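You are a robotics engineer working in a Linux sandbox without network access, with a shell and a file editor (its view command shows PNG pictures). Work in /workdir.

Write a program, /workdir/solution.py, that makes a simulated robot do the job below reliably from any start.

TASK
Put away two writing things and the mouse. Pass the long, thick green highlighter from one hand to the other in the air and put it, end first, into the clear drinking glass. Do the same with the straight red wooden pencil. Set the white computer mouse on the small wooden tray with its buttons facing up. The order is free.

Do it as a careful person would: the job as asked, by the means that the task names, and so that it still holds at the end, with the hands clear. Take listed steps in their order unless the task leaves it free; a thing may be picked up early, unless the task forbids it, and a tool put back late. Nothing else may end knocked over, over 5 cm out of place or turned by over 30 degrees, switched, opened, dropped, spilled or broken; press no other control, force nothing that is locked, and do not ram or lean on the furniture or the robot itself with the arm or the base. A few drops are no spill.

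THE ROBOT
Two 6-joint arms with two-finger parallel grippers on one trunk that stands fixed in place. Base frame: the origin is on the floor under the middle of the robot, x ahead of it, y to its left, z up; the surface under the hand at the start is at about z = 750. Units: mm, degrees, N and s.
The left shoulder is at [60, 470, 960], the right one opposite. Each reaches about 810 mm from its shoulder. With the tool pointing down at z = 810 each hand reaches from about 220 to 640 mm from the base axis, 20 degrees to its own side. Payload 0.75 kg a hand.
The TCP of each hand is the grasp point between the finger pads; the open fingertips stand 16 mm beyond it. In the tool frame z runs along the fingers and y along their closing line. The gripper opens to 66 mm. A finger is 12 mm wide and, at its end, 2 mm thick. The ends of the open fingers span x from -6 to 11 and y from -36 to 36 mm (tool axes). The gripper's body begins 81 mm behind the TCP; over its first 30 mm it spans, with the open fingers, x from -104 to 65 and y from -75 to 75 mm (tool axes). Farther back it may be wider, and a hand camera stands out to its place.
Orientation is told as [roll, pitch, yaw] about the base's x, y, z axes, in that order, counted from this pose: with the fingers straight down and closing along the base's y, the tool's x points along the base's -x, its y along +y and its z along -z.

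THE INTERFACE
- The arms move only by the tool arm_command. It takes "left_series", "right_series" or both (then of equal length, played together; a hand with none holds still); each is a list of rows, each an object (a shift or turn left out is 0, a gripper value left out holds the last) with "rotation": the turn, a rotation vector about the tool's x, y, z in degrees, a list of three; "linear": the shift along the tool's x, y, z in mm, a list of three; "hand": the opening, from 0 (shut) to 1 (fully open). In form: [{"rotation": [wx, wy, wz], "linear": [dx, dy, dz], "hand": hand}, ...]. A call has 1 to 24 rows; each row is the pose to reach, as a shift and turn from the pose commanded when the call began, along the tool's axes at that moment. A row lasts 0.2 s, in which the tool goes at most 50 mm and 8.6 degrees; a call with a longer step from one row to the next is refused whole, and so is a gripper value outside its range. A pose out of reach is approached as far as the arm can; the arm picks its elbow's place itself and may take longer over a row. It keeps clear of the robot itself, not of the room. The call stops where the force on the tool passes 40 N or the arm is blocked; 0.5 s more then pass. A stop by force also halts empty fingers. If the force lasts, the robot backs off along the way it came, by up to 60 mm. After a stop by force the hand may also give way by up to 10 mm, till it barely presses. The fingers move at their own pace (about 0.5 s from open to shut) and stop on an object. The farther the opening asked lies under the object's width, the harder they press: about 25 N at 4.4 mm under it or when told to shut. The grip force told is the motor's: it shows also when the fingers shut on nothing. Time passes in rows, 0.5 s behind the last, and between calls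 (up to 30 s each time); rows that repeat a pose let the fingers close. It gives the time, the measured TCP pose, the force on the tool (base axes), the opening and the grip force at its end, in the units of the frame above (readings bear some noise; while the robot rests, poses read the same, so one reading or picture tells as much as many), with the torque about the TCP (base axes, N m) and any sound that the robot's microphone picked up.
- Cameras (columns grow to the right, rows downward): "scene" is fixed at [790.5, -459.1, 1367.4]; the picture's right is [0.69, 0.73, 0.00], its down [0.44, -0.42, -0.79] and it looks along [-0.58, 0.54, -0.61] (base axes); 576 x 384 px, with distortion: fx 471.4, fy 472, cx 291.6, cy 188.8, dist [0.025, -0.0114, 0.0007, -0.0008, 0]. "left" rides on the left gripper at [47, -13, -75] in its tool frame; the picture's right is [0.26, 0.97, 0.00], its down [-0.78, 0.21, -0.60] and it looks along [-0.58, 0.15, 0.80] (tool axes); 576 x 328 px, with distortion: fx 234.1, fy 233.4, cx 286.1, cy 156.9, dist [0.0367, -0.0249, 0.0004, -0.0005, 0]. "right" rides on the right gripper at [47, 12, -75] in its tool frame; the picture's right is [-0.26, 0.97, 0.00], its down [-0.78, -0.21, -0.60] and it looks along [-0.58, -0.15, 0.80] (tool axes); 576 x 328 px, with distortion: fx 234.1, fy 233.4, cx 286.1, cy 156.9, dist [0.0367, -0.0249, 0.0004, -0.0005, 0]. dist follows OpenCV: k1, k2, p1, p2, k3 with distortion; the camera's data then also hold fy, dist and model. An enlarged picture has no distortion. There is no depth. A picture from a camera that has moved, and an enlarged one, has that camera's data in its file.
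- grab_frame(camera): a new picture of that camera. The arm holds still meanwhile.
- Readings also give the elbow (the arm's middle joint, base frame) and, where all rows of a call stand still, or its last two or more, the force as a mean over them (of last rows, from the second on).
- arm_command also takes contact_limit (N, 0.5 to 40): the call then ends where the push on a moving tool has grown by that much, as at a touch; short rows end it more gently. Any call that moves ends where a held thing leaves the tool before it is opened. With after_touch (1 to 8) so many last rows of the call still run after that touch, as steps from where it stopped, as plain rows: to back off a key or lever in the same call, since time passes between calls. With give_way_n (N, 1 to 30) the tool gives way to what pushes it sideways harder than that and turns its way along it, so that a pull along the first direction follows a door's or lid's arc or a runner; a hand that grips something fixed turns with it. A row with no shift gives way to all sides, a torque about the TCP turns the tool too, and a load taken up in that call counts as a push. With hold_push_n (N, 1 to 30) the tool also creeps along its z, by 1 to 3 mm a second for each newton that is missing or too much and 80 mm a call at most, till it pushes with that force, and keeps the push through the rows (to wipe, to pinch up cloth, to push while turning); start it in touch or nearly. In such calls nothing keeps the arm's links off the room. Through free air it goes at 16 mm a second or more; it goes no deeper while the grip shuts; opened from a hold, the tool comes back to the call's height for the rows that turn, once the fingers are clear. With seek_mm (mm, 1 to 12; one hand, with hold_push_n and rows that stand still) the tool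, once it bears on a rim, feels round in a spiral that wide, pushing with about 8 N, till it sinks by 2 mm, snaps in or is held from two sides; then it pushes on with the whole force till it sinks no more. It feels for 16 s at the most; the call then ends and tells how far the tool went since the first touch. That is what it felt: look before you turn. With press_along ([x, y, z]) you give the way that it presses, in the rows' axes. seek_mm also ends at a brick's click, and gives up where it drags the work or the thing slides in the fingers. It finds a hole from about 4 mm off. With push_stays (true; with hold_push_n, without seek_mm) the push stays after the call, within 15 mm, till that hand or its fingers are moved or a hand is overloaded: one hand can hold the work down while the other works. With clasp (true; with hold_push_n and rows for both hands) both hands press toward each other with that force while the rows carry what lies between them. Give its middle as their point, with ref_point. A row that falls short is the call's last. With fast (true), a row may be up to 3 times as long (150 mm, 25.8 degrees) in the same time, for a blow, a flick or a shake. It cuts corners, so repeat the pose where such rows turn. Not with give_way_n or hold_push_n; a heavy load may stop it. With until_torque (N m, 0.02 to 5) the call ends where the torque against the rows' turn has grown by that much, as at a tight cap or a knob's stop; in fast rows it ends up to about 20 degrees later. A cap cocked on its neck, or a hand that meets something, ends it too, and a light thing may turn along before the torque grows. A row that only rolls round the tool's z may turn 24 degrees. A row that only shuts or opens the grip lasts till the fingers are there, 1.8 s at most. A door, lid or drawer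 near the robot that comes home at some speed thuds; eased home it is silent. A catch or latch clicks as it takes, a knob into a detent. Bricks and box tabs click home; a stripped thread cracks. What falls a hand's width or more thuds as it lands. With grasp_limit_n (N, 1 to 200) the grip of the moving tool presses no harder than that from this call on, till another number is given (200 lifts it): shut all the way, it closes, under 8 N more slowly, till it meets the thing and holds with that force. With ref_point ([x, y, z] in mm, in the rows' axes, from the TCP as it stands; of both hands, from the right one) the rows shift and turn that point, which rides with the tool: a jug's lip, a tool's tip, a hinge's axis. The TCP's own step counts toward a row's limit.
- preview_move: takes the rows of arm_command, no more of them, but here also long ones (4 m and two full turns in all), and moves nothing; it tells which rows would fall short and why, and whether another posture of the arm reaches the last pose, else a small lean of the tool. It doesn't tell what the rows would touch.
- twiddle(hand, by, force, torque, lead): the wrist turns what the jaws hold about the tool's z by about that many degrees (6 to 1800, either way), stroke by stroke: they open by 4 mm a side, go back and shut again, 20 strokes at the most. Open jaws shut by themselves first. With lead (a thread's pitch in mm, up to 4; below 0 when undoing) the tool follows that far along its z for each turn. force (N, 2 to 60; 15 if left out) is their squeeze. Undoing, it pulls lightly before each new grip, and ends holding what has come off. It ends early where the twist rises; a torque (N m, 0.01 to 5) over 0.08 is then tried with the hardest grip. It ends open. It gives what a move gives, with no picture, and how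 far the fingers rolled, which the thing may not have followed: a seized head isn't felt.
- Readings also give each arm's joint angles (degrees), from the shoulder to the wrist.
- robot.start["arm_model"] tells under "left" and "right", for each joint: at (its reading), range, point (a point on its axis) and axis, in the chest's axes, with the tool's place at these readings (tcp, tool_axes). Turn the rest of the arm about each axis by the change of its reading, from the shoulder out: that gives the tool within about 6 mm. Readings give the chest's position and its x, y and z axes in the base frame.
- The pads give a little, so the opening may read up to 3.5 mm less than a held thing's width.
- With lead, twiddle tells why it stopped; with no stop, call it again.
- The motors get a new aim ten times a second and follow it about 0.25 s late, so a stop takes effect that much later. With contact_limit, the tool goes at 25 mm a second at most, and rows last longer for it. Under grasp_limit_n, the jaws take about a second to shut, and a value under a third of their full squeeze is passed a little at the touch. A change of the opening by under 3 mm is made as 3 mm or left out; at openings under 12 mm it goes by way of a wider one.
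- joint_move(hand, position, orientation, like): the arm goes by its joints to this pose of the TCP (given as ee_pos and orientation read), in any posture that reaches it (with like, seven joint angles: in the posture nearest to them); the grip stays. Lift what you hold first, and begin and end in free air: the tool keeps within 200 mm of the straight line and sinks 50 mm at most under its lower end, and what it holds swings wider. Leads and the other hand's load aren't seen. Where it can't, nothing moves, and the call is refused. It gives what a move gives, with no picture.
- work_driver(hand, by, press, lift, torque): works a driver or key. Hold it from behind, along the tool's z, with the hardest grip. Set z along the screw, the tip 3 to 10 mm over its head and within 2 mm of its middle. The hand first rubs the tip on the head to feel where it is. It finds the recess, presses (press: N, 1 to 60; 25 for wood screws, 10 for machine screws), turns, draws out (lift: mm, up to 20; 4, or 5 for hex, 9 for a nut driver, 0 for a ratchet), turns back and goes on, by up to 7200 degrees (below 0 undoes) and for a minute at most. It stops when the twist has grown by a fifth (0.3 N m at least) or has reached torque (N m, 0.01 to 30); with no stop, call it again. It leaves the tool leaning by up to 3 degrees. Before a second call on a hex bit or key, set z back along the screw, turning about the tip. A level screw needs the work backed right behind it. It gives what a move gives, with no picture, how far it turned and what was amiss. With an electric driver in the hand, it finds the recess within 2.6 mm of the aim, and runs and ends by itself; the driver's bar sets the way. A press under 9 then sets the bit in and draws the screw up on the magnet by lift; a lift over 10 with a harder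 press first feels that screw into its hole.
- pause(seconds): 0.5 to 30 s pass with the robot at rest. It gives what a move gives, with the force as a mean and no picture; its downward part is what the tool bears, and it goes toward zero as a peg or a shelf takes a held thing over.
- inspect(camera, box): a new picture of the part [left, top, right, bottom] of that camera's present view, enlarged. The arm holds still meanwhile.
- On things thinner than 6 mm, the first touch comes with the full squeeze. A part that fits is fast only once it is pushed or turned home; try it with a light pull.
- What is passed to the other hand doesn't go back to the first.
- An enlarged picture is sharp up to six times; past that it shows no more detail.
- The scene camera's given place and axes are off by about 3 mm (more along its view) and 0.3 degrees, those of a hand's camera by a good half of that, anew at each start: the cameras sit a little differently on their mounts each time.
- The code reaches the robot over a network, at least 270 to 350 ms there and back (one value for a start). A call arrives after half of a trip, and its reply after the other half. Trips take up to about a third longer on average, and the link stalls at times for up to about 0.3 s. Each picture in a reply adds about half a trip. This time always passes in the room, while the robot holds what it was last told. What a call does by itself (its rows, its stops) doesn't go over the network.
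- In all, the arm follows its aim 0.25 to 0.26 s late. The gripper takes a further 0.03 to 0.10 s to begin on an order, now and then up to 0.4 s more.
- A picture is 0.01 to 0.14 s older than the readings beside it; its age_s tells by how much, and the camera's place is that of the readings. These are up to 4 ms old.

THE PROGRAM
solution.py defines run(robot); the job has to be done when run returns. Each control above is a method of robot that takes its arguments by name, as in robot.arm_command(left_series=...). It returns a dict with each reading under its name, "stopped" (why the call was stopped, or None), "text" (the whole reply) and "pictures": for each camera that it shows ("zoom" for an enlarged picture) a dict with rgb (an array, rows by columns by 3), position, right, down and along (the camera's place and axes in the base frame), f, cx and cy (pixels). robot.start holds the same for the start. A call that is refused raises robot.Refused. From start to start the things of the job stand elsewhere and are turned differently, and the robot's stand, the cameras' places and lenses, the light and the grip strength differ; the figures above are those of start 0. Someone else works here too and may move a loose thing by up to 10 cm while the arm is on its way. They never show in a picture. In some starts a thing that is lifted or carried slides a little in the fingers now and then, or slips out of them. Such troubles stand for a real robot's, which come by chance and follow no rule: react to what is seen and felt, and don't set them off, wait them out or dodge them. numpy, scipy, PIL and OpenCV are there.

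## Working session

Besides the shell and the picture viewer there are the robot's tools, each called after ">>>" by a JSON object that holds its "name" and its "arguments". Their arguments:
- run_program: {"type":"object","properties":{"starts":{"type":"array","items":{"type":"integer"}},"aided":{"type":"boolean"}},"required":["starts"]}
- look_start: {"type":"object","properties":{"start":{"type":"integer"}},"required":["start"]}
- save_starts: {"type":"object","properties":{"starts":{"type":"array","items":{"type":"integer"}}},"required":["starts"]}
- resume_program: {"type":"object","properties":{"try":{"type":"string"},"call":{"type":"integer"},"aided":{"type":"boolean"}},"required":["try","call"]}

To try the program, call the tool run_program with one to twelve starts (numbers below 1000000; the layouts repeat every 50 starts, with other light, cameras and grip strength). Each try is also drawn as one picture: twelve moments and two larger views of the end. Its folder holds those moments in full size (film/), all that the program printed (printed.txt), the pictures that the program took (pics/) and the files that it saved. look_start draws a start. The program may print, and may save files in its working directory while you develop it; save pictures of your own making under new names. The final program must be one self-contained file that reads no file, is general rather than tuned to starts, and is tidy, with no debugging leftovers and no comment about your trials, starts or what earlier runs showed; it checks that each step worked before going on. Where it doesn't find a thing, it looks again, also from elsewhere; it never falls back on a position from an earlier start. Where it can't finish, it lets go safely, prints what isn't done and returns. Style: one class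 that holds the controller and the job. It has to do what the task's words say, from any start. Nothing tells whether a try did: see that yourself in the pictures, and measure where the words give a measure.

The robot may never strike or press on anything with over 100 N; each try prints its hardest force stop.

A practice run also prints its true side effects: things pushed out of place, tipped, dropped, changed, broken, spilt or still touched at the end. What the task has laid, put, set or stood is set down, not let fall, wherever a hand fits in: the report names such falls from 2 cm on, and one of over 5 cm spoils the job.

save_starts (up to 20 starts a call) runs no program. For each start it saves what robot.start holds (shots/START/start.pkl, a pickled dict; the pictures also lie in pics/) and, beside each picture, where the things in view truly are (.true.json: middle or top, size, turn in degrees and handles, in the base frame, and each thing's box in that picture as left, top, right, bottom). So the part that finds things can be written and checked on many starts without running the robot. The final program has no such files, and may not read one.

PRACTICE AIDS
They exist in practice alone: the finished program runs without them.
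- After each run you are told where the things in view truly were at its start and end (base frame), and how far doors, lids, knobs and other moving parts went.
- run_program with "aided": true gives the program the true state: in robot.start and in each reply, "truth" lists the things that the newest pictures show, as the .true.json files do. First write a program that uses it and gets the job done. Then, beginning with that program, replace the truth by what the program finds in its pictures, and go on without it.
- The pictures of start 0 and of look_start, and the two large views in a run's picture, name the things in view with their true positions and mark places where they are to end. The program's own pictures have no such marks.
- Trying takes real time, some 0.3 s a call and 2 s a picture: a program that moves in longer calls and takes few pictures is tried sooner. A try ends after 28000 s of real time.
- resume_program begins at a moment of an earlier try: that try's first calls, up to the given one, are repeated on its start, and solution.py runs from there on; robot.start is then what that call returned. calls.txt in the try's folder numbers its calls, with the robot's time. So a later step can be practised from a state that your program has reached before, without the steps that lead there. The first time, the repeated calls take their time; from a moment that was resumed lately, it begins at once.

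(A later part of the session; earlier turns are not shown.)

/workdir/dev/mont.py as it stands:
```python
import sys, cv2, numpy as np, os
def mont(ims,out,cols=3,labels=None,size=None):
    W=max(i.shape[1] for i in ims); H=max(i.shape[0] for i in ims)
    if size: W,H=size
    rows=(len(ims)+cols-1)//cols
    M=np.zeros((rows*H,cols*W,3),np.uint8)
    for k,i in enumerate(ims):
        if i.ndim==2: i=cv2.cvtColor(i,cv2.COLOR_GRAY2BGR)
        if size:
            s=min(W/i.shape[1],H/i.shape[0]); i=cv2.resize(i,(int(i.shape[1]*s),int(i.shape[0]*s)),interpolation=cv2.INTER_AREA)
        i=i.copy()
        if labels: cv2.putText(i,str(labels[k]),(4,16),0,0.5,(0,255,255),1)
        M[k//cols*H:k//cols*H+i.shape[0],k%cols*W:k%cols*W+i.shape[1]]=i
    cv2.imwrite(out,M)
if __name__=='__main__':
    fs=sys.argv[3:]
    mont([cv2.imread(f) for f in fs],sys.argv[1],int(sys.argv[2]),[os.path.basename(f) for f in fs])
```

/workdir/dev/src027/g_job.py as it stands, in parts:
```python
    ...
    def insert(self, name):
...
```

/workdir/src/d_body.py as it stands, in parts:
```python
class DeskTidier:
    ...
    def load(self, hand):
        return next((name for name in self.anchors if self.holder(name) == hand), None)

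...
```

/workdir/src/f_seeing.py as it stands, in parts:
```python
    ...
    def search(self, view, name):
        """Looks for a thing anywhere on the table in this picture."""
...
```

```bash
cd /workdir && sed -n 225,320p runs/028_start210/dbg.txt | cut -c1-200
```

```text
[210 430s]      held penc [47.8  0.1 50.4] ang -133.8 
[213 437s] slide right [ 623.8 -199.8 1005.9] miss [-0.4 -0.6 -2.2] [-0.1  0.3 -0.2] q [ 11  38  60  58  63 -61] w 6.6 F [2.4, 1.3, -3.9] cpu 0.0
[214 437s]   see left sur 1 glas 0.75[-0.3  0.2  0.1] high 0.93[ 0.1  0.1 -0.2] mous 0.89[ 0.2  0.1 -0.2] penc 0.79[-0.1  0.3 -0.3] tray 1.00[ 0.2  0.2 -0.2]
[214 437s]      held penc [47.5  0.1 50.4] ang -134.0 
[215 437s]   see scene sur 1 glas 0.96[-0.3  0.3  0. ] high 0.92[ 0.  -0.1 -0.1] mous 1.00[ 0. -0. -0.] penc 0.81[-0.   0.  -0.1] tray 1.00[ 0. -0. -0.]
[215 437s]      held penc [47.6 -0.  50.5] ang -134.1 
[216 443s] slide right [ 609.1 -175.1  922.7] miss [-0.1 -0.6 -0.9] [-0.1  0.2  0.1] q [ 14  41  71  66  53 -73] w 6.6 F [3.4, -1.2, 6.9] cpu 0.0
[217 443s]   see left sur 1 glas 0.69[-0.3 -0.   0.3] high 0.91[0.1 0.1 0. ] mous 0.85[ 0.1  0.1 -0. ] penc 0.77[1.1 0.1 0.7] tray 1.00[ 0.1  0.1 -0. ]
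[217 443s]      held penc [48.5 -0.  51.3] ang -134.1 
[218 443s]   see scene sur 2 glas 0.96[-0.2  0.5  0. ] high 0.72[ 0.  -0.1 -0. ] mous 1.00[ 0. -0. -0.] penc 0.67[ 0.   0.1 -0.5] tray 1.00[ 0. -0. -0.]
[218 443s]      held penc [48.8 -0.2 51.8] ang -134.1 
[219 446s] slide right [ 607.5 -172.2  913. ] miss [ 4.2 -2.8  8.2] [ 0.5 -1.   0.4] q [ 14  41  72  67  52 -74] w 6.6 F [5.0, -1.9, 11.5] cpu 0.0
[220 447s] grip right 24 -> 23.6 0.0
[221 450s] slide right [ 593.7 -214.4  941.2] miss [-2.1 -2.  -2.6] [ 0.1  0.3 -0. ] q [ 10  35  79  66  55 -77] w 23.6 F [19.7, 5.3, -4.6] cpu 0.0
[222 450s]   see left sur 3 glas 0.67[0.1 0.2 0.2] high 0.94[0.2 0.4 0. ] mous 0.87[0.3 0.4 0.1] tray 1.00[0.3 0.4 0.1]
[222 450s]   adopt pencil left True HOME [ 597.1 -148.   835.2] sup 0.00 (array([ 583.9, -166. ,  832.7]), [-0.14, 0.61, -0.78])
[222 450s] DONE check_home ['pencil', 'left'] cpu 1
[222 450s] DONE insert ['pencil'] cpu 4
[223 454s] STOP stopped in row 5 (left hand): the force on the tool passed its limit at 40 N (the readings are from after the stop); the commanded pose is now the measured one
[223 454s]   !! send ['left'] the left arm fell short of its aim: stopped in row 5 (left hand): the force on the tool passed its limit at 40 N (the readings are from after the stop); the commanded pos
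[223 454s]   !! travel ['left'] the left arm fell short of its aim: stopped in row 5 (left hand): the force on the tool passed its limit at 40 N (the readings are from after the stop); the commanded p
[226 462s] travel right [ 299.9 -470.  1080. ] miss [-2.1 -0.4 -1. ] [-0.1  0.2  0.3] q [ -1 -23 109   3  95  -1] w 23.6 F [11.6, 1.0, 4.3] cpu 0.1
[227 462s]   see scene sur 3 glas 0.85[ 0.   0.5 -0. ] mous 1.00[-0.  0. -0.] penc 0.83[ 1.3 -1.4 -1.1] tray 0.91[-0.  0. -0.]
[227 462s]   adopt highlighter scene True HOME [ 582.6 -147.5  818.8] sup 0.00 (array([ 558.8, -141.5,  817. ]), [0.41, -0.22, -0.88])
[227 462s] DONE check_home ['highlighter', 'scene'] cpu 2
[228 462s]   see scene sur 0 glas 0.95[-0.  0. -0.] high 0.85[-0.  -0.1 -0.1] penc 0.99[ 0. -0.  0.] tray 0.94[-0.   0.1 -0. ]
[228 462s]   adopt mouse scene False HOME [ 458.7 -229.1  759. ] sup 0.00 
[230 468s] STOP stopped in row 5 (left hand): the force on the tool passed its limit at 40 N (the readings are from after the stop); the commanded pose is now the measured one
[230 468s]   !! send ['left'] the left arm fell short of its aim: stopped in row 5 (left hand): the force on the tool passed its limit at 40 N (the readings are from after the stop); the commanded pos
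[230 468s]   !! travel ['left'] the left arm fell short of its aim: stopped in row 5 (left hand): the force on the tool passed its limit at 40 N (the readings are from after the stop); the commanded p
[230 468s]   !! check_home ['mouse', 'scene'] the left arm fell short of its aim: stopped in row 5 (left hand): the force on the tool passed its limit at 40 N (the readings are from after the stop); t
[231 468s]   see scene sur 0 glas 0.94[-0.1  0.   0. ] high 0.86[-0.1 -0.2 -0.3] tray 0.91[ 0.   0.1 -0. ]
[231 468s]   adopt pencil scene True HOME [ 597.1 -147.5  835.2] sup 0.00 (array([ 586. , -164.6,  834.8]), [-0.11, 0.61, -0.78])
[231 468s] DONE check_home ['pencil', 'scene'] cpu 1
[232 468s]   see scene sur 0 glas 0.95[ 0.  0. -0.] high 0.85[-0.  -0.1 -0.1] penc 0.96[-0. -0. -0.] tray 0.93[-0.1 -0.  -0. ]
[234 468s]   adopt tray scene False  [ 458. -230.  750.] sup 0.92 
[235 468s]   adopt tray scene False  [ 610. -212.  750.] sup 0.25 
[236 468s]   adopt tray scene False  [ 534. -228.  750.] sup 0.32 
[237 468s]   adopt tray scene False  [ 642. -314.  750.] sup 0.36 
[239 476s] STOP stopped in row 4 (left hand): the force on the tool passed its limit at 40 N (the readings are from after the stop); the commanded pose is now the measured one
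[239 476s]   !! send ['left'] the left arm fell short of its aim: stopped in row 4 (left hand): the force on the tool passed its limit at 40 N (the readings are from after the stop); the commanded pos
[239 476s]   !! travel ['left'] the left arm fell short of its aim: stopped in row 4 (left hand): the force on the tool passed its limit at 40 N (the readings are from after the stop); the commanded p
[239 476s]   !! find ['tray'] the left arm fell short of its aim: stopped in row 4 (left hand): the force on the tool passed its limit at 40 N (the readings are from after the stop); the commanded pos
[239 476s]   !! put_mouse [] the left arm fell short of its aim: stopped in row 4 (left hand): the force on the tool passed its limit at 40 N (the readings are from after the stop); the commanded pose
[240 478s] STOP stopped in row 4 (left hand): the force on the tool passed its limit at 40 N (the readings are from after the stop); the commanded pose is now the measured one
[240 478s]   !! send ['left'] the left arm fell short of its aim: stopped in row 4 (left hand): the force on the tool passed its limit at 40 N (the readings are from after the stop); the commanded pos
[240 478s]   !! slide ['left'] the left arm fell short of its aim: stopped in row 4 (left hand): the force on the tool passed its limit at 40 N (the readings are from after the stop); the commanded po
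[244 489s] travel left [ 299.9  470.  1080. ] miss [0.7 0.2 0. ] [ 0.3  0.2 -0. ] q [  0 -22 108   1  95   0] w 66.0 F [13.2, -0.8, 5.7] cpu 0.1
[244 489s] DONE recover ['mouse'] cpu 0
[245 489s]   see scene sur 0 glas 0.96[-0.  0. -0.] high 0.85[-0.  -0.1 -0.1] penc 0.96[-0.  0.  0.] tray 0.91[-0.1 -0.  -0. ]
[245 489s] DONE find ['tray'] cpu 0
[247 489s]   adopt mouse scene True  [ 452. -236.  758.] sup 0.98 (array([ 457. , -230.4,  757.2]), [-0.19, 0.98, 0.01])
[247 489s] DONE find ['mouse'] cpu 1
[247 489s] DONE plan_grasp ['mouse'] cpu 0
[248 494s] grip right 66.0 -> 66.0 0.0
[251 502s] travel right [ 459.7 -240.   818.3] miss [2.3 1.9 0.9] [-0.4  0.1 -0.1] q [24 33 91 16 58 96] w 66.0 F [-12.8, -6.5, 3.7] cpu 0.1
[252 502s]   see right sur 2 mous 0.96[ 1.1  1.  -1.4] tray 0.99[ 0.2  0.8 -0.2]
[253 504s] grip right 66 -> 66.0 0.0
[254 506s] slide right [ 460.  -239.5  796.6] miss [-0.5 -0.  -1.4] [-0.   0.2 -0.1] q [24 35 92 17 55 95] w 66.0 F [2.7, 1.1, 5.9] cpu 0.0
[255 506s]   see right sur 1 mous 0.94[ 0.   0.2 -0.7] tray 1.00[ 0.1  0.1 -0.3]
[259 514s] slide right [ 460.2 -239.6  779.9] miss [0.7 0.9 0.4] [-0.3 -0.  -0.2] q [24 37 92 17 53 94] w 66.0 F [3.5, 3.6, -2.3] cpu 0.0
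[260 514s]   see right sur 0 mous 0.94[ 0.3  0.1 -0.2] tray 1.00[ 0.1  0.  -0.1]
[261 516s] slide right [ 460.3 -239.4  772.6] miss [ 0.1 -0.4  3.7] [-0.2  0.1 -0.2] q [24 37 93 18 52 94] w 65.8 F [3.1, 1.3, 12.2] cpu 0.0
[263 520s] grip right 0 -> 56.8 32.6
[263 520s]   attach mouse right [ 6.9 -0.  19.4] [0.98, 0.0, 0.18]
[265 522s]   see right sur 1 mous 0.93[ 0.1  0.4 -0. ] tray 0.34 REJ
[265 522s]      held mous [ 7.   0.4 19.4] ang 9.9 
[265 522s] DONE pick ['mouse', 'right'] cpu 1
[266 525s] travel right [ 460.6 -239.3  803.9] miss [-0.6 -1.  -1.3] [ 0.  -0.   0.2] q [24 33 94 16 53 96] w 56.7 F [15.4, 6.0, -5.3] cpu 0.0
[267 525s]   see right sur 6 mous 0.92[ 0.1  0.1 -0.2] tray 1.00[ 0.6  3.8 -0.1]
[267 525s]      held mous [ 7.1  0.5 19.3] ang 9.9 
[268 525s]   see scene sur 4 glas 0.96[-0.1  0.  -0. ] high 0.98[-0.  -0.1 -0.1] mous 0.99[ 0.   0.3 -0.7] penc 1.00[0.  0.3 0.4] tray 1.00[ 0.8 -0.4 -0. ]
[268 525s]      held mous [ 6.8  0.4 19.9] ang 10.0 
[273 536s] slide right [ 464.6 -238.6  787.4] miss [-0.8 -0.7  0.7] [ 0.  -0.1 -0.2] q [24 35 93 16 52 95] w 56.7 F [16.5, 6.9, -8.5] cpu 0.0
[274 536s]   see right sur 1 mous 0.92[ 0.4  0.2 -0.7] tray 1.00[0.6 0.1 0.1]
[274 536s]      held mous [ 7.3  0.5 19.2] ang 9.4 
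[275 536s]   see scene sur 2 glas 0.97[-0.  0.  0.] high 0.91[-0.  -0.1 -0.1] mous 1.00[-0.1 -0.1 -0.8] penc 1.00[0.  0.2 0.3] tray 1.00[ 0.1 -0.3  0. ]
[275 536s]      held mous [ 7.1  0.5 19.9] ang 9.5 
[276 540s] slide right [ 464.6 -238.4  777.4] miss [2.9 1.5 1. ] [-0.4  0.1 -0.3] q [24 37 92 16 52 96] w 56.7 F [-12.9, -6.6, 4.6] cpu 0.0
[277 541s] grip right 60.8 -> 60.7 0.0
[279 545s]   see right sur 5 tray 1.00[-0.1  3.8  0.1]
[279 545s]   adopt mouse right True HOME [ 465.9 -227.8  759. ] sup 0.00 (array([ 467.1, -226.6,  759. ]), [-0.17, 0.98, 0.04])
[279 545s] DONE check_home ['mouse', 'right'] cpu 0
[279 545s] DONE put_mouse [] cpu 4
[281 552s] travel right [ 299.9 -470.  1080. ] miss [0.9 0.5 1.2] [ 0.2 -0.  -0. ] q [ -1 -22 109   3  95  -1] w 60.7 F [5.1, 0.9, -4.4] cpu 0.1
[282 552s]   see scene sur 3 glas 0.86[ 0.  -0.1  0. ] mous 1.00[ 0.7 -0.  -0.4] penc 0.89[-0.  0. -0.] tray 0.95[ 0.7  0.1 -0. ]
[282 552s]   adopt highlighter scene True HOME [ 582.6 -147.6  818.8] sup 0.00 (array([ 558.6, -142.4,  815.9]), [0.41, -0.21, -0.88])
[282 552s] DONE check_home ['highlighter', 'scene'] cpu 2
[283 552s]   see scene sur 0 glas 0.95[-0.  0. -0.] high 0.84[-0.  -0.1 -0.2] penc 1.00[-0.  -0.1 -0.1] tray 0.91[ 0.   0.1 -0. ]
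[283 552s]   adopt mouse scene True HOME [ 466.5 -227.7  759. ] sup 0.00 (array([ 467.7, -227. ,  758.7]), [-0.18, 0.98, 0.01])
[283 552s] DONE check_home ['mouse', 'scene'] cpu 0
[284 552s]   see scene sur 0 glas 0.94[-0.1  0.1  0. ] high 0.86[-0.1 -0.2 -0.3] mous 1.00[0.  0.1 0.1] tray 1.00[-0.  0. -0.]
[284 552s]   adopt pencil scene True HOME [ 597.  -147.6  835.2] sup 0.00 (array([ 585.9, -164.6,  834.8]), [-0.11, 0.61, -0.78])
[284 552s] DONE check_home ['pencil', 'scene'] cpu 2
```

View /workdir/runs/028_start210/film.png

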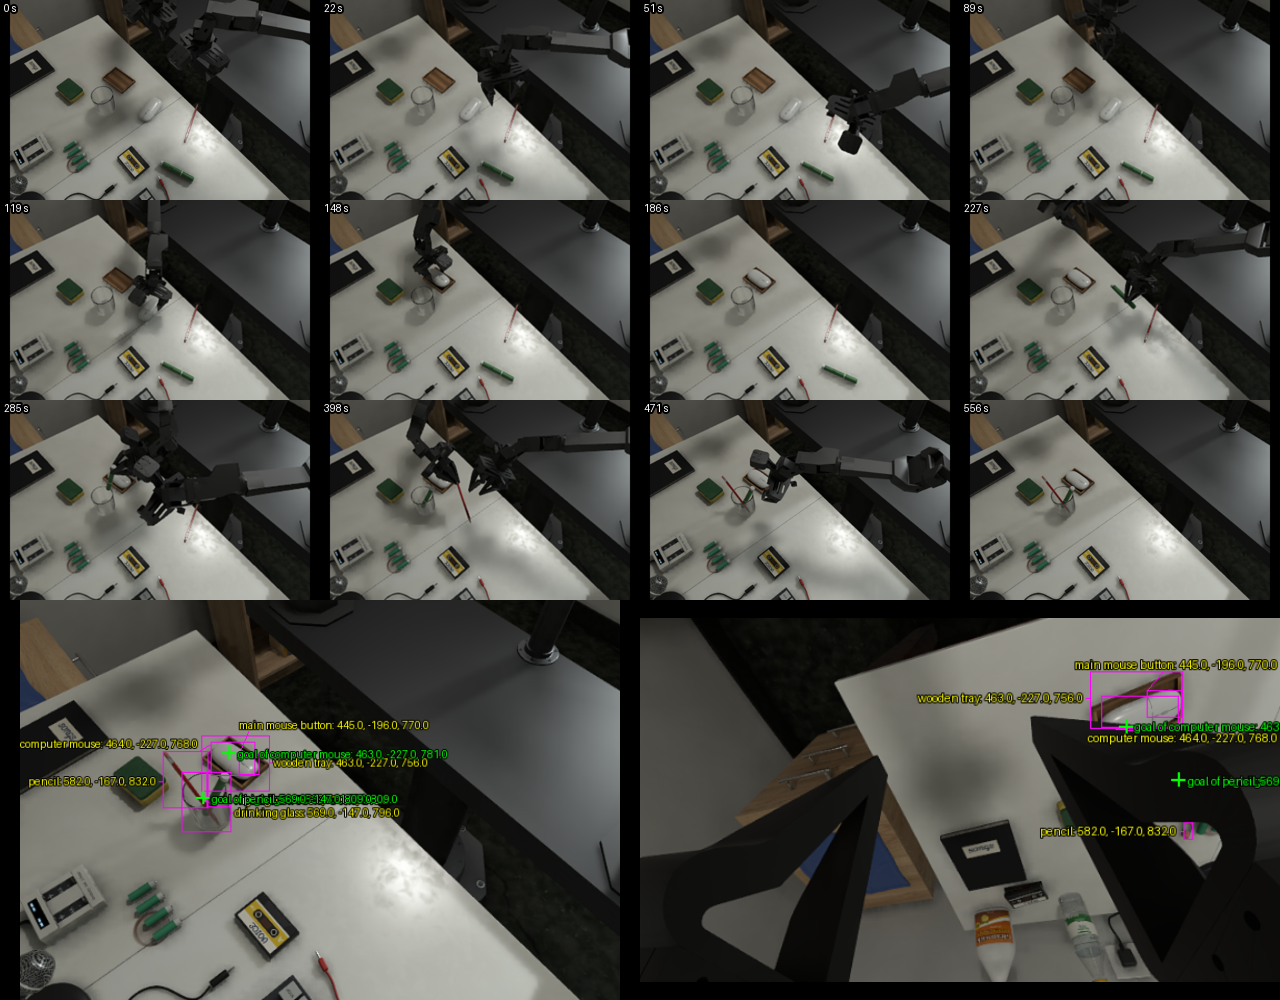

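```bash
cd /workdir && grep -n "travel left" runs/028_start210/dbg.txt | tail -4 | cut -c1-200; python3 - <<'EOF'
import pickle,numpy as np
L=pickle.load(open('runs/028_start210/log.pkl','rb'))
for n in list(range(206,211))+[221,223,226,229,230,238,239,240,241,242,243,244]:
    k,kw,r=L[n]
    if 'left_ee_pos' in r: print(n,k,list(kw)[:1],r['left_ee_pos'],r['left_joint angles'],r['left_ft_force'],r['left_torque'],bool(r['stopped']))
EOF
python3 - <<'EOF'
# force reading against elbow angle over all runs
import pickle,glob,numpy as np
rows=[]
for f in glob.glob('/workdir/runs/02[128]_*/log.pkl')+glob.glob('/workdir/runs/01[47]_*/log.pkl'):
    L=pickle.load(open(f,'rb'))
    for n,(k,kw,r) in enumerate(L):
        if k=='arm_command':
            for h in('left','right'):
                if h+'_series' in kw: rows.append((r[h+'_joint angles'][3],r[h+'_joint angles'][5],np.linalg.norm(r[h+'_ft_force']),bool(r['stopped'])))
R=np.array(rows,float)
for lo in list(range(20,70,4))+[70,80,90,100,120]:
    m=(R[:,0]>=lo)&(R[:,0]<lo+(4 if lo<70 else 10))
    if m.any(): print(lo,m.sum(),np.percentile(R[m,2],[50,90,100]).round(),int(R[m,3].sum()))
print(R[R[:,3]>0])
EOF
```

```text
191:[177 362s] travel left [485.7  15.4 924.9] miss [ 0.5  1.  -0.5] [ 0.2 -0.   0.1] q [ 54  35  76 -40  39 -30] w 6.1 F [-9.7, 13.2, 2.0] cpu 0.1
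217:[202 408s] travel left [ 299.9  470.  1080. ] miss [-0.8  0.2  1.3] [ 0.1 -0.2  0.1] q [  0 -22 108   1  95   0] w 45.1 F [-1.1, -1.3, -9.8] cpu 0.1
221:[208 430s] travel left [515.4 -60.3 917.8] miss [-1.5 -0.8 -4.5] [ 0.1  0.4 -0. ] q [49 56 35  1 54 -1] w 66.0 F [-23.9, 28.3, -2.1] cpu 0.1
272:[244 489s] travel left [ 299.9  470.  1080. ] miss [0.7 0.2 0. ] [ 0.3  0.2 -0. ] q [  0 -22 108   1  95   0] w 66.0 F [13.2, -0.8, 5.7] cpu 0.1
206 arm_command ['left_series'] [294.9, 469.5, 1084.6] [-0.5, -22.7, 0.0, 108.0, 0.7, 95.7, 0.2] [3.8, -0.8, -3.0] [0.09, -0.42, 0.03] False
207 arm_command ['left_series'] [479.1, 27.6, 936.5] [47.2, 34.6, 0.0, 67.3, -2.6, 49.3, 6.9] [-13.9, 15.3, 0.4] [0.39, 0.22, 0.04] False
208 arm_command ['left_series'] [512.0, -57.4, 908.6] [49.1, 55.8, 0.0, 35.3, 1.3, 54.5, -0.9] [-23.9, 28.3, -2.1] [-0.38, -0.18, 0.05] False
221 arm_command ['right_series'] [512.0, -59.0, 908.5] [49.2, 56.3, 0.0, 34.4, 1.2, 54.8, -0.9] [-7.3, 8.9, 0.1] [-0.12, -0.04, 0.0] False
223 arm_command ['left_series'] [512.4, -56.2, 910.4] [49.1, 55.4, 0.0, 35.7, 1.0, 54.3, -0.7] [-16.2, 18.3, -3.0] [0.17, -0.03, -0.04] True
226 arm_command ['right_series'] [513.0, -57.3, 912.2] [49.1, 55.5, 0.0, 35.3, 1.0, 54.3, -0.7] [-11.0, 13.6, -1.0] [-0.03, -0.08, 0.04] False
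229 joint_move ['hand'] [512.7, -57.2, 912.1] [49.1, 55.6, 0.0, 35.2, 1.1, 54.5, -0.7] [-14.4, 14.3, -6.0] [-0.27, -0.31, 0.02] False
230 arm_command ['left_series'] [511.9, -52.7, 916.0] [48.9, 53.9, 0.0, 37.6, 0.9, 53.8, -0.5] [-16.9, 19.2, -2.4] [0.38, 0.23, 0.02] True
238 joint_move ['hand'] [512.2, -53.1, 916.8] [48.9, 54.0, 0.0, 37.4, 0.9, 53.9, -0.5] [-4.4, 5.0, -3.1] [-0.26, -0.33, 0.04] False
239 arm_command ['left_series'] [512.5, -51.9, 916.0] [48.9, 53.7, 0.0, 38.1, 0.8, 53.5, -0.4] [4.4, -5.4, 2.2] [0.38, 0.25, -0.02] True
240 arm_command ['left_series'] [512.6, -52.1, 930.6] [48.8, 52.4, 0.0, 38.3, 1.2, 53.5, -0.6] [-14.0, 15.6, -4.0] [-0.19, -0.31, 0.05] True
241 arm_command ['left_series'] [501.3, -38.3, 1010.7] [48.8, 44.6, 0.0, 38.4, 1.2, 59.3, -0.7] [0.9, -0.9, -7.4] [-0.42, -0.18, -0.01] False
242 joint_move ['hand'] [501.4, -38.3, 1010.4] [48.8, 44.5, 0.0, 38.6, 1.2, 59.1, -0.7] [2.7, -4.3, -1.1] [-0.16, -0.32, 0.04] False
243 arm_command ['left_series'] [321.6, 405.0, 1071.6] [13.8, -19.0, 0.0, 107.5, 0.2, 88.4, 8.2] [11.3, -4.9, 4.6] [0.02, -0.34, 0.08] False
244 arm_command ['left_series'] [295.5, 469.5, 1079.6] [-0.5, -22.1, 0.0, 108.4, 0.7, 95.5, 0.2] [13.2, -0.8, 5.7] [0.07, -0.39, 0.05] False
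20 1 [29. 29. 29.] 0
24 1 [10. 10. 10.] 0
28 2 [32. 32. 33.] 0
32 18 [31. 36. 37.] 1
36 45 [25. 36. 37.] 3
40 119 [19. 34. 38.] 1
44 142 [24. 32. 38.] 0
48 114 [25. 30. 34.] 0
52 209 [23. 28. 32.] 0
56 317 [14. 27. 33.] 0
60 437 [13. 25. 29.] 0
64 475 [11. 24. 28.] 3
68 304 [18. 24. 26.] 0
70 1134 [12. 22. 30.] 1
80 710 [10. 19. 27.] 1
90 766 [13. 18. 26.] 0
100 1864 [10. 16. 27.] 3
120 274 [11. 15. 22.] 0
[[101.4         49.7          1.25698051   1.        ]
 [107.          47.8          7.46726188   1.        ]
 [ 35.7         54.3         24.623769     1.        ]
 [ 37.6         53.8         25.69065978   1.        ]
 [ 38.1         53.5          7.30479295   1.        ]
 [ 38.3         53.5         21.33916587   1.        ]
 [ 64.3         68.3          5.13225097   1.        ]
 [ 65.3         66.8          1.80277564   1.        ]
 [ 65.7         60.1          0.9          1.        ]
 [ 75.          63.7          1.19163753   1.        ]
 [ 89.5         52.8          2.1977261    1.        ]
 [ 42.5         58.7          9.13016977   1.        ]
 [105.7         47.4          0.98994949   1.        ]]
```

```bash
cd /workdir && grep -n "!!\|DONE" runs/028_start171/dbg.txt | cut -c1-150 | head -70; echo; grep -h "travel\|slide" runs/02[128]_*/dbg.txt runs/01[47]_*/dbg.txt | python3 -c "
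import sys,re
for l in sys.stdin:
    m=re.search(r'q \[(.*?)\] w ([\d.]+)',l)
    if m and int(m[1].split()[2])<45 and 'travel' in l: print(l[:60].strip(),m[1],m[2])
"
```

```text
34:[40 100s] DONE find ['highlighter'] cpu 0
36:[41 100s] DONE find ['pencil'] cpu 0
38:[42 100s] DONE find ['mouse'] cpu 0
40:[43 100s] DONE find ['tray'] cpu 0
42:[44 100s] DONE find ['glass'] cpu 0
45:[45 100s] DONE find ['tray'] cpu 0
47:[46 100s] DONE find ['mouse'] cpu 0
48:[46 100s] DONE plan_grasp ['mouse'] cpu 0
61:[65 139s] DONE pick ['mouse', 'right'] cpu 1
76:[77 160s] DONE check_home ['mouse', 'right'] cpu 0
77:[77 160s] DONE put_mouse [] cpu 3
79:[78 160s] DONE find ['glass'] cpu 0
81:[79 160s] DONE find ['highlighter'] cpu 0
82:[79 160s] DONE plan_grasp ['highlighter'] cpu 0
96:[96 198s] DONE pick ['highlighter', 'left'] cpu 1
97:[96 198s] DONE plan_meeting ['highlighter'] cpu 0
104:[104 211s]   !! verify [] the highlighter is not where it was expected
105:[104 211s]   !! hand_over ['highlighter'] the highlighter is not where it was expected
106:[104 211s] DONE recover ['highlighter'] cpu 0
108:[105 211s] DONE find ['glass'] cpu 1
109:[105 211s] DONE plan_meeting ['highlighter'] cpu 0
115:[112 220s]   !! verify [] the highlighter is not where it was expected
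116:[112 220s]   !! hand_over ['highlighter'] the highlighter is not where it was expected
117:[112 220s] DONE recover ['highlighter'] cpu 0
119:[113 220s] DONE find ['glass'] cpu 1
120:[113 220s] DONE plan_meeting ['highlighter'] cpu 0
126:[120 229s]   !! verify [] the highlighter is not where it was expected
127:[120 229s]   !! hand_over ['highlighter'] the highlighter is not where it was expected
128:[120 229s] DONE recover ['highlighter'] cpu 0
130:[121 229s] DONE find ['glass'] cpu 1
131:[121 229s] DONE plan_meeting ['highlighter'] cpu 0
137:[128 238s]   !! verify [] the highlighter is not where it was expected
138:[128 238s]   !! hand_over ['highlighter'] the highlighter is not where it was expected
139:[128 238s] DONE recover ['highlighter'] cpu 0
141:[129 238s] DONE find ['glass'] cpu 1
142:[129 238s] DONE plan_meeting ['highlighter'] cpu 0
148:[136 248s]   !! verify [] the highlighter is not where it was expected
149:[136 248s]   !! hand_over ['highlighter'] the highlighter is not where it was expected
150:[136 248s] DONE recover ['highlighter'] cpu 0
152:[137 248s] DONE find ['glass'] cpu 1
153:[137 248s] DONE plan_meeting ['highlighter'] cpu 0
159:[144 257s]   !! verify [] the highlighter is not where it was expected
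160:[144 257s]   !! hand_over ['highlighter'] the highlighter is not where it was expected
161:[144 257s] DONE recover ['highlighter'] cpu 0
163:[145 257s] DONE find ['glass'] cpu 1
164:[145 257s] DONE plan_meeting ['highlighter'] cpu 0
170:[152 266s]   !! verify [] the highlighter is not where it was expected
171:[152 266s]   !! hand_over ['highlighter'] the highlighter is not where it was expected
172:[152 266s] DONE recover ['highlighter'] cpu 0
176:[158 287s] DONE set_aside ['highlighter'] cpu 1
178:[159 287s] DONE find ['glass'] cpu 0
180:[160 287s] DONE find ['pencil'] cpu 0
181:[160 287s] DONE plan_grasp ['pencil'] cpu 0
195:[174 312s] DONE pick ['pencil', 'left'] cpu 1
196:[174 312s] DONE plan_meeting ['pencil'] cpu 0
227:[205 375s] DONE hand_over ['pencil'] cpu 3
247:[224 420s] DONE check_home ['pencil', 'left'] cpu 1
248:[224 420s] DONE insert ['pencil'] cpu 3
253:[229 439s] DONE check_home ['mouse', 'scene'] cpu 0
256:[230 439s] DONE check_home ['pencil', 'scene'] cpu 2
258:[231 439s] DONE find ['glass'] cpu 0
260:[232 439s] DONE find ['highlighter'] cpu 0
261:[232 439s] DONE plan_grasp ['highlighter'] cpu 0
275:[250 475s] DONE pick ['highlighter', 'right'] cpu 1
276:[250 475s] DONE plan_meeting ['highlighter'] cpu 0
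307:[276 526s] DONE hand_over ['highlighter'] cpu 3
334:[300 586s] DONE check_home ['highlighter', 'right'] cpu 3
335:[300 586s] DONE insert ['highlighter'] cpu 7
338:[301 586s] DONE check_home ['highlighter', 'scene'] cpu 2
341:[302 586s] DONE check_home ['mouse', 'scene'] cpu 0

[26 56s] travel right [ 409.8  -98.5 1020.8] miss [-0.1  1.2  47  36  44   0 103  -2 65.9
[235 462s] travel left [ 552.4  188.2 1017. ] miss [ 0.3  0.  19  41  44  32  90 -79 65.9
[31 72s] travel right [ 448.6 -121.8  924.7] miss [ 0.6 -0.7  39  53  33   5 111  18 66.0
[16 31s] travel left [435.8 118.1 928.3] miss [ 0.6  0.5 -0.  40  49  39   7 108  18 66.0
[56 107s] travel right [356.6  -4.3 811.3] miss [ 0.7 -0.5 -  60  59  43  -8  84 -28 66.0
[16 31s] travel left [459.1 159.7 928.1] miss [ 1.   0.1 -0.  37  47  44   2 105  20 66.0
[47 97s] travel right [398.    9.4 811.1] miss [-1.2  1.7 -0 55 61 38  2 79 12 66.0
[16 32s] travel left [415.7 109.6 928.2] miss [ 0.6  0.2 -1.  44  47  44   3 103  12 66.0
[47 103s] travel right [412.3  -0.1 811.2] miss [ 0.4 -0.6  54  61  37  -3  83 -80 66.0
[113 214s] travel right [480.5 -66.7 894.8] miss [ 0.2 -0.4  25  64  36  65  96 128 66.0
[139 267s] travel left [567.7 102.5 917.6] miss [-0.6  0.2 -  27  52  42  33  72 -71 65.7
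[212 409s] travel left [567.5 102.6 917.6] miss [-0.2 -0.2 -  27  52  42  33  72 -71 66.0
[34 73s] travel right [413.8 -97.6 924.5] miss [-0.3 -0.1 -1  45  49  41   6 105  13 66.0
[731 1641s] travel left [534.9  94.9 958.8] miss [-2.5 -2.1  28  47  44  36  78 -79 66.0
[13 17s] travel left [ 385.6   71.8 1024.5] miss [ 0.2  0.  51  38  41   0 104  -2 65.9
[15 22s] travel left [383.5  24.1 958.4] miss [ 0.4  0.2 -3.  61  45  42 -19  95 -53 65.9
[97 211s] travel left [499.1 131.3 996.1] miss [ 0.4  0.7 -1  38  45  33  -2 100  -3 65.9
[103 227s] travel right [ 500.  -131.1  996.4] miss [-1.6  1 38 45 33  0 98  1 65.9
[185 367s] travel left [492.7  -7.7 986.2] miss [-1.2 -0.2 - 47 48 32  3 74  2 65.9
[10 16s] travel left [ 395.9   66.3 1024. ] miss [-0.2 -0.4  50  42  33   0 108  -1 66.1
[12 21s] travel left [393.8  19.  957.7] miss [-1.4  0.8 -6.  58  49  35 -15  99 -53 66.1
[17 34s] travel left [415.9  52.  926.4] miss [-0.7  0.2 -1. 46 47 43  7 95 15 66.1
[155 312s] travel left [459.9   6.8 812.3] miss [-2.5 -0.  - 49 58 44 -1 70 16 65.9
[16 35s] travel left [416.  104.7 928.1] miss [-0.1  0.2  0.  45  48  42   2 105  16 66.0
[31 80s] travel right [399.8 -85.6 924.4] miss [-0.1  0.4 -0  46  48  41   8 105  15 66.0
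[226 459s] travel left [469.5 -29.7 935.5] miss [-2.   0.8 - 52 47 44 -2 63 -2 66.0
[69 121s] travel left [424.   57.8 996.2] miss [-0.3 -0.7 -1 49 42 38 -1 95  2 66.0
[158 290s] travel left [567.6 102.8 917.8] miss [-0.9 -0.6 -  27  52  42  33  72 -71 65.8
[31 76s] travel right [ 431.2 -119.2  924.7] miss [ 0.9  0.1  43  48  43   3 102  19 66.0
[47 107s] travel right [357.5  -4.7 811.4] miss [-0.8 -1.  -  61  59  43  -7  84 -28 66.0
[123 237s] travel right [517.  -28.3 982.6] miss [ 1.3  1.7 47 45 41 -9 67 20 15.6
[208 430s] travel left [515.4 -60.3 917.8] miss [-1.5 -0.8 - 49 56 35  1 54 -1 66.0
[189 391s] travel left [498.7   2.2 917.1] miss [-0.8  0.3 -  37  59  30  32  79 -72 66.0
[13 18s] travel left [ 346.2   47.3 1023. ] miss [ 0.1  0.5  56  36  44   0 103  -2 66.0
[31 67s] travel right [403.2 -88.9 924.9] miss [ 0.8  0.3 -1  46  50  40   5 106  18 66.0
[77 149s] travel right [340.3  35.9 811. ] miss [ 0.9  1.2 -  61  59  43   0  79 -27 66.0
[24 48s] travel right [ 368.3  -53.3 1020.7] miss [-0.1  0.6  54  39  39   0 105  -1 66.0
[26 53s] travel right [362.9  -5.4 954.4] miss [ 0.9  2.  -0  61  46  40 -12  95 -51 66.0
[257 446s] travel right [ 557.7  -28.7 1020.7] miss [ 1.7 -1  30  44  42  43  63 -28 6.2
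[47 89s] travel right [430.   68.3 813.2] miss [-0.4  0.7 -2 57 62 39 -6 61 20 65.9
[77 136s] travel right [429.8  69.1 813.2] miss [-1.9 -1.2 - 57 60 42 -5 59 18 65.7
[66 121s] travel left [343.2 -74.6 801.4] miss [-1.4  0.2 -2   68   63   38  -19   73 -104 56.9
[19 34s] travel left [470.8  94.4 926.8] miss [ 0.1 -0.3 -1. 40 50 36  6 98 16 66.0
[130 271s] travel left [567.4 101.8 917.9] miss [-0.1  0.  -  27  52  41  33  72 -70 65.6
[31 75s] travel right [411.1 -99.  924.5] miss [ 1.2  0.6 -0  45  48  42   6 104  13 66.0
[16 31s] travel left [481.4 114.1 926.7] miss [ 0.4 -0.8 -1. 40 49 40  2 93 15 66.0
[47 100s] travel right [ 511.5 -102.1  811.1] miss [-2.1  1. 39 58 42  3 75  7 66.0
[218 433s] travel left [ 414.   -84.6 1017.1] miss [-1.  -0. 58 41 44 -2 58 -2 66.0
```

```bash
cd /workdir && sed -n 88,116p runs/028_start171/dbg.txt | cut -c1-200; R=runs/028_start171; ls $R/fit_09[5-9]* $R/fit_10[0-5]*; python3 dev/mont.py dev/a.png 3 $(ls $R/fit_09[6-9]* $R/fit_10[0-3]*)
```

```text
[88 184s]   see left sur 0 high 0.99[-0.4 -0.4  0.2] penc 1.00[ 0.1 -0.3  0.2]
[90 189s] slide left [374.8 202.8 771. ] miss [ 0.  -0.6 -0.4] [ 0.  -0.2  0.1] q [ 41  31 105  -1  45 -45] w 31.1 F [12.4, -9.7, -6.2] cpu 0.0
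[91 189s]   see left sur 0 high 0.96[-0.4  0.3 -0. ] penc 1.00[ 0.  -0.1 -0. ]
[92 192s] slide left [375.2 202.4 763.5] miss [ 1.4 -1.9  4.1] [-0.2 -0.8  0.2] q [ 40  32 105   0  44 -46] w 31.9 F [-14.4, 11.0, 14.2] cpu 0.0
[94 195s] grip left 0 -> 15.8 26.0
[94 195s]   attach highlighter left [-19.9   0.    9.7] [1.0, 0.0, -0.01]
[96 198s]   see left sur 1 high 0.97[-1.  -0.1  0.3] penc 1.00[-0.2  0.  -0.2] tray 1.00[-0.2  0.  -0.4]
[96 198s]      held high [-20.9  -0.1  10.1] ang -0.5 
[96 198s] DONE pick ['highlighter', 'left'] cpu 1
[96 198s] DONE plan_meeting ['highlighter'] cpu 0
[97 200s] grip right 66.0 -> 65.9 0.1
[98 205s] travel left [372.3  42.  881.9] miss [-0.7 -2.5 -0.9] [ 0.1 -0.3 -0.1] q [ 68  32  91 -56  53  10] w 15.3 F [-5.8, 15.3, 2.9] cpu 0.1
[99 205s]   see left sur 5 glas 0.37 REJ high 0.10 REJ
[100 205s]   see scene sur 2 glas 1.00[-0.   0.1 -0. ] high 0.00 REJ mous 1.00[ 0.   0.2 -0.1] penc 1.00[-0. -0.  0.] tray 1.00[-0.   0.1  0. ]
[102 208s]   see left sur 3 glas 0.40 REJ high 0.32 REJ
[103 208s]   see scene sur 1 glas 1.00[-0.  0. -0.] high 0.00 REJ mous 1.00[-0.   0.1 -0.1] penc 1.00[-0. -0.  0.] tray 1.00[-0.   0.1 -0. ]
[104 211s]   !! verify [] the highlighter is not where it was expected
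[104 211s]   !! hand_over ['highlighter'] the highlighter is not where it was expected
[104 211s] DONE recover ['highlighter'] cpu 0
[105 211s]   see scene sur 0 glas 1.00[-0.  -0.2 -0. ] high 0.00 REJ mous 1.00[-0.  -0.1 -0. ] tray 1.00[ 0.  -0.1  0. ]
[105 211s] DONE find ['glass'] cpu 1
[105 211s] DONE plan_meeting ['highlighter'] cpu 0
[106 214s] travel left [372.3  42.  881.9] miss [ 0.7  1.9 -0.4] [0.1 0.4 0.3] q [ 68  32  91 -56  54  10] w 15.3 F [5.9, -17.1, -5.6] cpu 0.0
[107 214s]   see left sur 4 glas 0.22 REJ high 0.36 REJ
[108 214s]   see scene sur 1 glas 1.00[ 0.   0.1 -0. ] high 0.00 REJ mous 1.00[-0.   0.1 -0. ] penc 1.00[-0.  0.  0.] tray 1.00[-0.  0.  0.]
[110 217s]   see left sur 3 glas 0.38 REJ high 0.26 REJ
[111 217s]   see scene sur 0 glas 1.00[ 0.  0. -0.] high 0.00 REJ mous 1.00[-0.  0. -0.] penc 1.00[-0. -0.  0.] tray 1.00[-0.  0.  0.]
[112 220s]   !! verify [] the highlighter is not where it was expected
[112 220s]   !! hand_over ['highlighter'] the highlighter is not where it was expected
runs/028_start171/fit_096.jpg
runs/028_start171/fit_099.jpg
runs/028_start171/fit_100.jpg
runs/028_start171/fit_102.jpg
runs/028_start171/fit_103.jpg
runs/028_start171/fit_105.jpg
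```

View /workdir/dev/a.png

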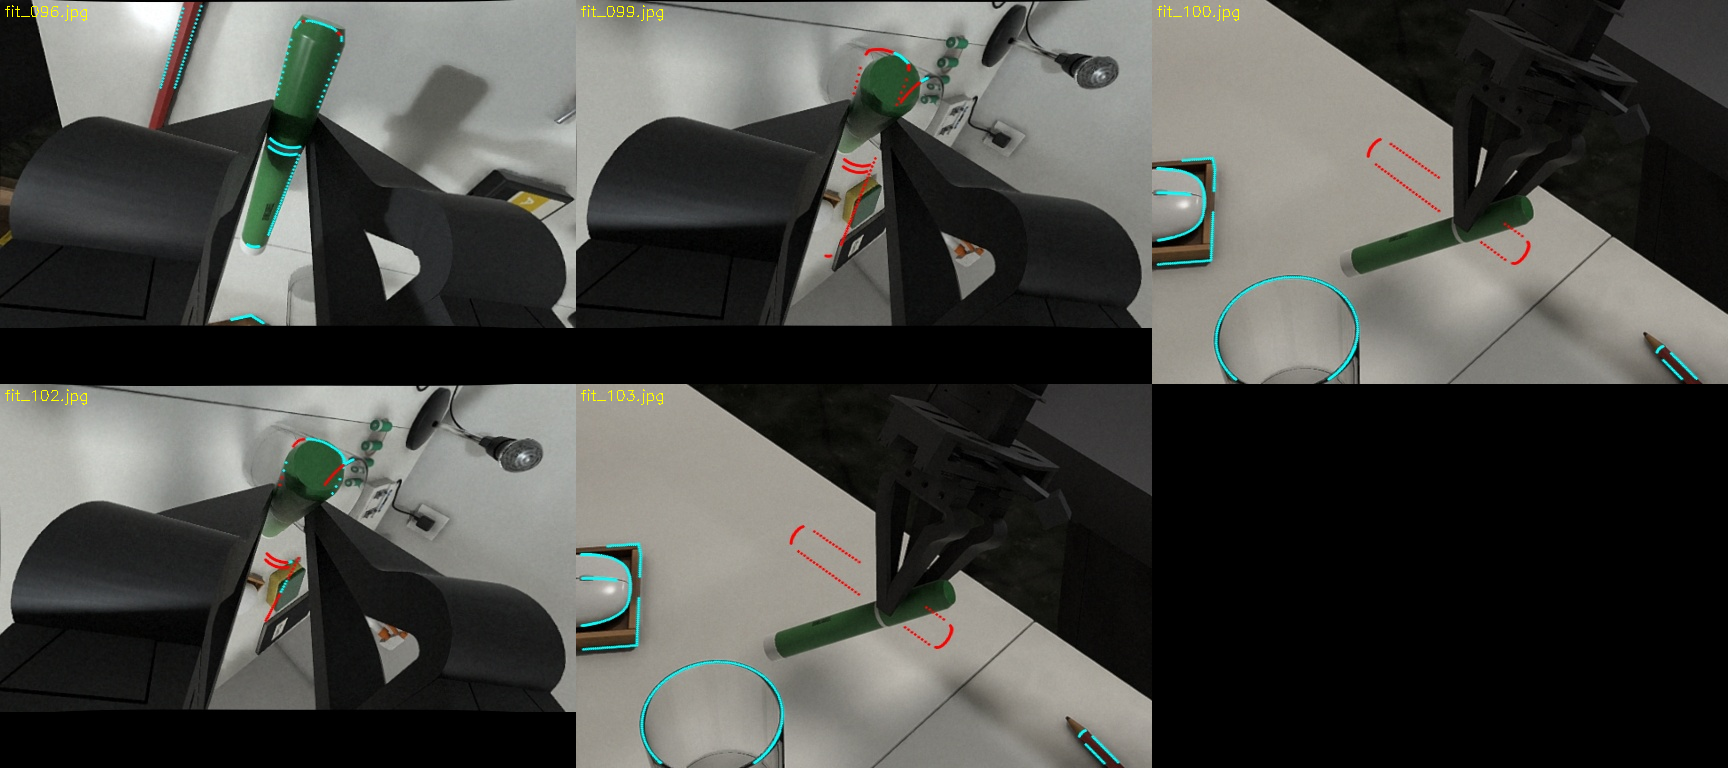

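```bash
cd /workdir && n=$(grep -n '!!' runs/028_start170/dbg.txt | head -1 | cut -d: -f1); sed -n "$((n-22)),$((n+22))p" runs/028_start170/dbg.txt | cut -c1-200;  grep "DONE\|!!" runs/028_start170/dbg.txt | tail -32 | cut -c1-100
```

```text
[177 333s] slide right [384.  -22.5 918.1] miss [ 0.3 -0.   0.1] [-0.2 -0.2  0.1] q [ 37  43  70  59  75 127] w 65.5 F [-12.3, -9.3, -2.3] cpu 0.0
[179 337s] grip right 0 -> 6.4 33.0
[179 337s]   attach pencil right [45.6  0.  50.1] [0.71, -0.0, 0.7]
[180 338s] grip left 45 -> 45.1 0.1
[181 342s] slide left [333.3  53.6 962.2] miss [-0.9 -0.8  2.9] [ 0.3 -0.2 -0.3] q [ 73  27  82 -45  75   3] w 45.1 F [1.2, 0.6, -8.5] cpu 0.0
[182 342s]   see left sur 2 glas 0.56 REJ high 0.74[0.3 0.1 0.3] mous 0.75[ 0.2 -0.2  0.6] penc 1.00[0.1 0.  0.2] tray 0.95[ 0.2 -0.1  0.5]
[182 342s]      held penc [45.6  0.  50. ] ang 43.9 
[183 342s]   see right sur 0 glas 1.00[ 0.1  0.1 -0.2] penc 1.00[ 0.1 -0.4 -0.1]
[183 342s]      held penc [45.7 -0.4 49.9] ang 44.0 
[185 350s] travel left [ 300.1  470.2 1080. ] miss [ 0.1 -1.   1.9] [ 0.1 -0.3  0.2] q [ -1 -22 108   2  94   0] w 45.1 F [2.1, -1.3, -7.9] cpu 0.1
[185 350s] DONE hand_over ['pencil'] cpu 3
[187 360s] travel right [ 385.9  -75.  1021.9] miss [-0.8  2.5 -2.3] [-0.3  0.4  0.2] q [ 72  31  75 -65  83 119] w 6.4 F [7.1, 23.2, -0.4] cpu 0.2
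[188 362s] grip left 66.0 -> 66.0 0.0
[190 370s] travel left [500.7  39.6 917.7] miss [-0.7  0.5 -1.5] [-0.1  0.1  0.2] q [ 33  49  48  37  71 -77] w 66.0 F [-23.0, 15.9, -1.9] cpu 0.1
[191 370s]   see left sur 4 glas 0.51 REJ high 0.88[-0.6  0.5 -0.1] mous 0.85[-1.1 -0.3 -0.8] penc 1.00[-0.4  1.6 -0.1] tray 0.80[-1.1 -0.3 -0.7]
[191 370s]      held penc [45.5 -0.5 51.1] ang 43.8 
[192 370s]   see scene sur 2 mous 0.98[-0.2  0.2 -0. ] penc 0.95[ 0.  -0.4  0.1] tray 0.92[-0.1  0.1  0. ]
[192 370s]      held penc [45.2 -0.5 51.3] ang 43.6 
[194 373s]   see left sur 1 glas 0.46 REJ high 0.90[0.1 0.2 0.1] mous 0.83[0.1 0.1 0.1] penc 1.00[0.1 0.  0.1] tray 0.84[0.1 0.1 0.1]
[194 373s]      held penc [45.2 -0.5 51.3] ang 43.6 
[195 373s]   see scene sur 1 mous 0.94[-0.   0.1  0. ] penc 1.00[-0.   0.1  0.1] tray 0.92[-0.  0.  0.]
[195 373s]      held penc [45.2 -0.4 51.2] ang 43.5 
[196 376s]   !! verify [] the glass is not where it was expected
[196 376s]   !! insert ['pencil'] the glass is not where it was expected
[197 379s] slide left [506.6  71.2 960.4] miss [1.2 0.6 3.7] [-0.2  0.1 -0. ] q [ 30  44  47  37  77 -76] w 66.0 F [5.7, -4.0, -6.2] cpu 0.0
[199 387s] travel left [ 300.1  470.2 1080. ] miss [-1.7  0.9 -0.2] [-0.  -0.2 -0. ] q [ -1 -23 109   2  93   0] w 66.0 F [11.6, -1.0, 4.7] cpu 0.1
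[199 387s] DONE recover ['pencil'] cpu 0
[200 387s]   see scene sur 2 glas 0.99[-0.3  0.1 -0. ] high 0.78[-0.  0.  0.] mous 1.00[-0.  0.  0.] penc 1.00[ 0.2 -0.2 -0.1] tray 1.00[-0.  0.  0.]
[200 387s]      held penc [45.2 -0.5 51.4] ang 43.8 
[200 387s] DONE find ['glass'] cpu 0
[201 390s] travel right [ 384.1  -74.1 1022. ] miss [-0.4  1.  -1.4] [ 0.2  0.2 -0. ] q [ 72  31  74 -65  84 118] w 6.4 F [-5.6, -20.9, -2.5] cpu 0.0
[203 398s] travel left [500.5  39.6 917.7] miss [ 0.5  0.6 -2.6] [0.2 0.2 0.2] q [ 33  49  47  37  72 -77] w 66.0 F [-22.6, 15.1, -1.5] cpu 0.1
[204 398s]   see left sur 2 glas 0.47 REJ high 0.88[-0.6  0.5 -0.2] mous 0.86[-0.9  0.2 -0.6] penc 1.00[-0.2 -0.1 -0.4] tray 0.84[-0.9  0.2 -0.6]
[204 398s]      held penc [45.6 -0.5 51.1] ang 43.7 
[205 398s]   see scene sur 1 mous 0.98[-0.  0.  0.] penc 0.95[-0.1  0.   0.1] tray 0.90[-0.  0.  0.]
[205 398s]      held penc [45.5 -0.4 50.9] ang 43.6 
[207 401s]   see left sur 0 glas 0.48 REJ high 0.94[0.  0.1 0.1] mous 0.82[0.  0.  0.1] penc 1.00[0.  0.1 0.1] tray 0.85[0.  0.  0.1]
[207 401s]      held penc [45.5 -0.4 50.9] ang 43.6 
[208 401s]   see scene sur 0 mous 0.98[-0.  0.  0.] penc 0.91[-0.   0.   0.1] tray 0.88[-0.  0.  0.]
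[208 401s]      held penc [45.4 -0.3 50.9] ang 43.6 
[209 404s]   !! verify [] the glass is not where it was expected
[209 404s]   !! insert ['pencil'] the glass is not where it was expected
[210 407s] slide left [507.9  71.4 959.5] miss [ 0.1 -0.4  4.5] [-0.4  0.   0.2] q [ 30  45  47  37  77 -76] w 66.0 F [0.6, -2.0, -7.6] cpu 0.0
[212 415s] travel left [ 300.1  470.2 1080. ] miss [-1.6  0.4 -0.3] [ 0.1  0.2 -0.1] q [ -1 -22 109   2  94   0] w 66.0 F [11.9, -0.9, 4.7] cpu 0.1
[212 415s] DONE recover ['pencil'] cpu 0
[213 415s] DONE find ['glass'] cpu 0
[222 432s]   !! verify [] the glass is not where it was expected
[222 432s]   !! insert ['pencil'] the glass is not where it was expected
[225 444s] DONE recover ['pencil'] cpu 0
[226 444s] DONE find ['glass'] cpu 0
[235 461s]   !! verify [] the glass is not where it was expected
[235 461s]   !! insert ['pencil'] the glass is not where it was expected
[238 472s] DONE recover ['pencil'] cpu 0
[239 472s] DONE find ['glass'] cpu 0
[248 489s]   !! verify [] the glass is not where it was expected
[248 489s]   !! insert ['pencil'] the glass is not where it was expected
[251 500s] DONE recover ['pencil'] cpu 0
[252 500s] DONE find ['glass'] cpu 0
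[261 517s]   !! verify [] the glass is not where it was expected
[261 517s]   !! insert ['pencil'] the glass is not where it was expected
[264 529s] DONE recover ['pencil'] cpu 0
[265 529s] DONE find ['glass'] cpu 0
[274 546s]   !! verify [] the glass is not where it was expected
[274 546s]   !! insert ['pencil'] the glass is not where it was expected
[277 557s] DONE recover ['pencil'] cpu 0
[283 578s] DONE set_aside ['pencil'] cpu 2
[286 586s] DONE check_home ['highlighter', 'scene'] cpu 2
[287 586s] DONE check_home ['mouse', 'scene'] cpu 0
[288 586s] DONE find ['glass'] cpu 0
[289 586s] DONE find ['pencil'] cpu 0
[289 586s] DONE plan_grasp ['pencil'] cpu 6
[305 622s] DONE pick ['pencil', 'right'] cpu 1
[321 654s] DONE check_home ['pencil', 'left'] cpu 1
[321 654s] DONE insert ['pencil'] cpu 3
[326 669s] DONE check_home ['highlighter', 'scene'] cpu 2
[327 669s] DONE check_home ['mouse', 'scene'] cpu 0
[328 669s] DONE check_home ['pencil', 'scene'] cpu 1
```

```bash
cd /workdir && R=runs/028_start170; python3 - <<'EOF'
import cv2,sys
sys.path.insert(0,'dev')
from mont import mont
R='runs/028_start170/'
a=[cv2.imread(R+f) for f in('fit_191.jpg','fit_192.jpg','pics/191_left.png')]
mont([cv2.resize(i,None,fx=1.5,fy=1.5) for i in a],'dev/a.png',2)
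EOF
grep -h "see left\|see right" runs/02[128]_*/dbg.txt | grep -o "glas [0-9.]*" | awk '{b=int($2*10); c[b]++} END{for(i=0;i<=10;i++) print i/10,c[i]}'
```

```text
0 2
0.1 
0.2 5
0.3 19
0.4 35
0.5 34
0.6 87
0.7 124
0.8 136
0.9 123
1 224[ WARN:0@0.017] global loadsave.cpp:275 findDecoder imread_('runs/028_start170/pics/191_left.png'): can't open/read file: check file path/integrity
Traceback (most recent call last):
  File "<stdin>", line 6, in <module>
cv2.error: OpenCV(4.12.0) /io/opencv/modules/imgproc/src/resize.cpp:4208: error: (-215:Assertion failed) !ssize.empty() in function 'resize'
```

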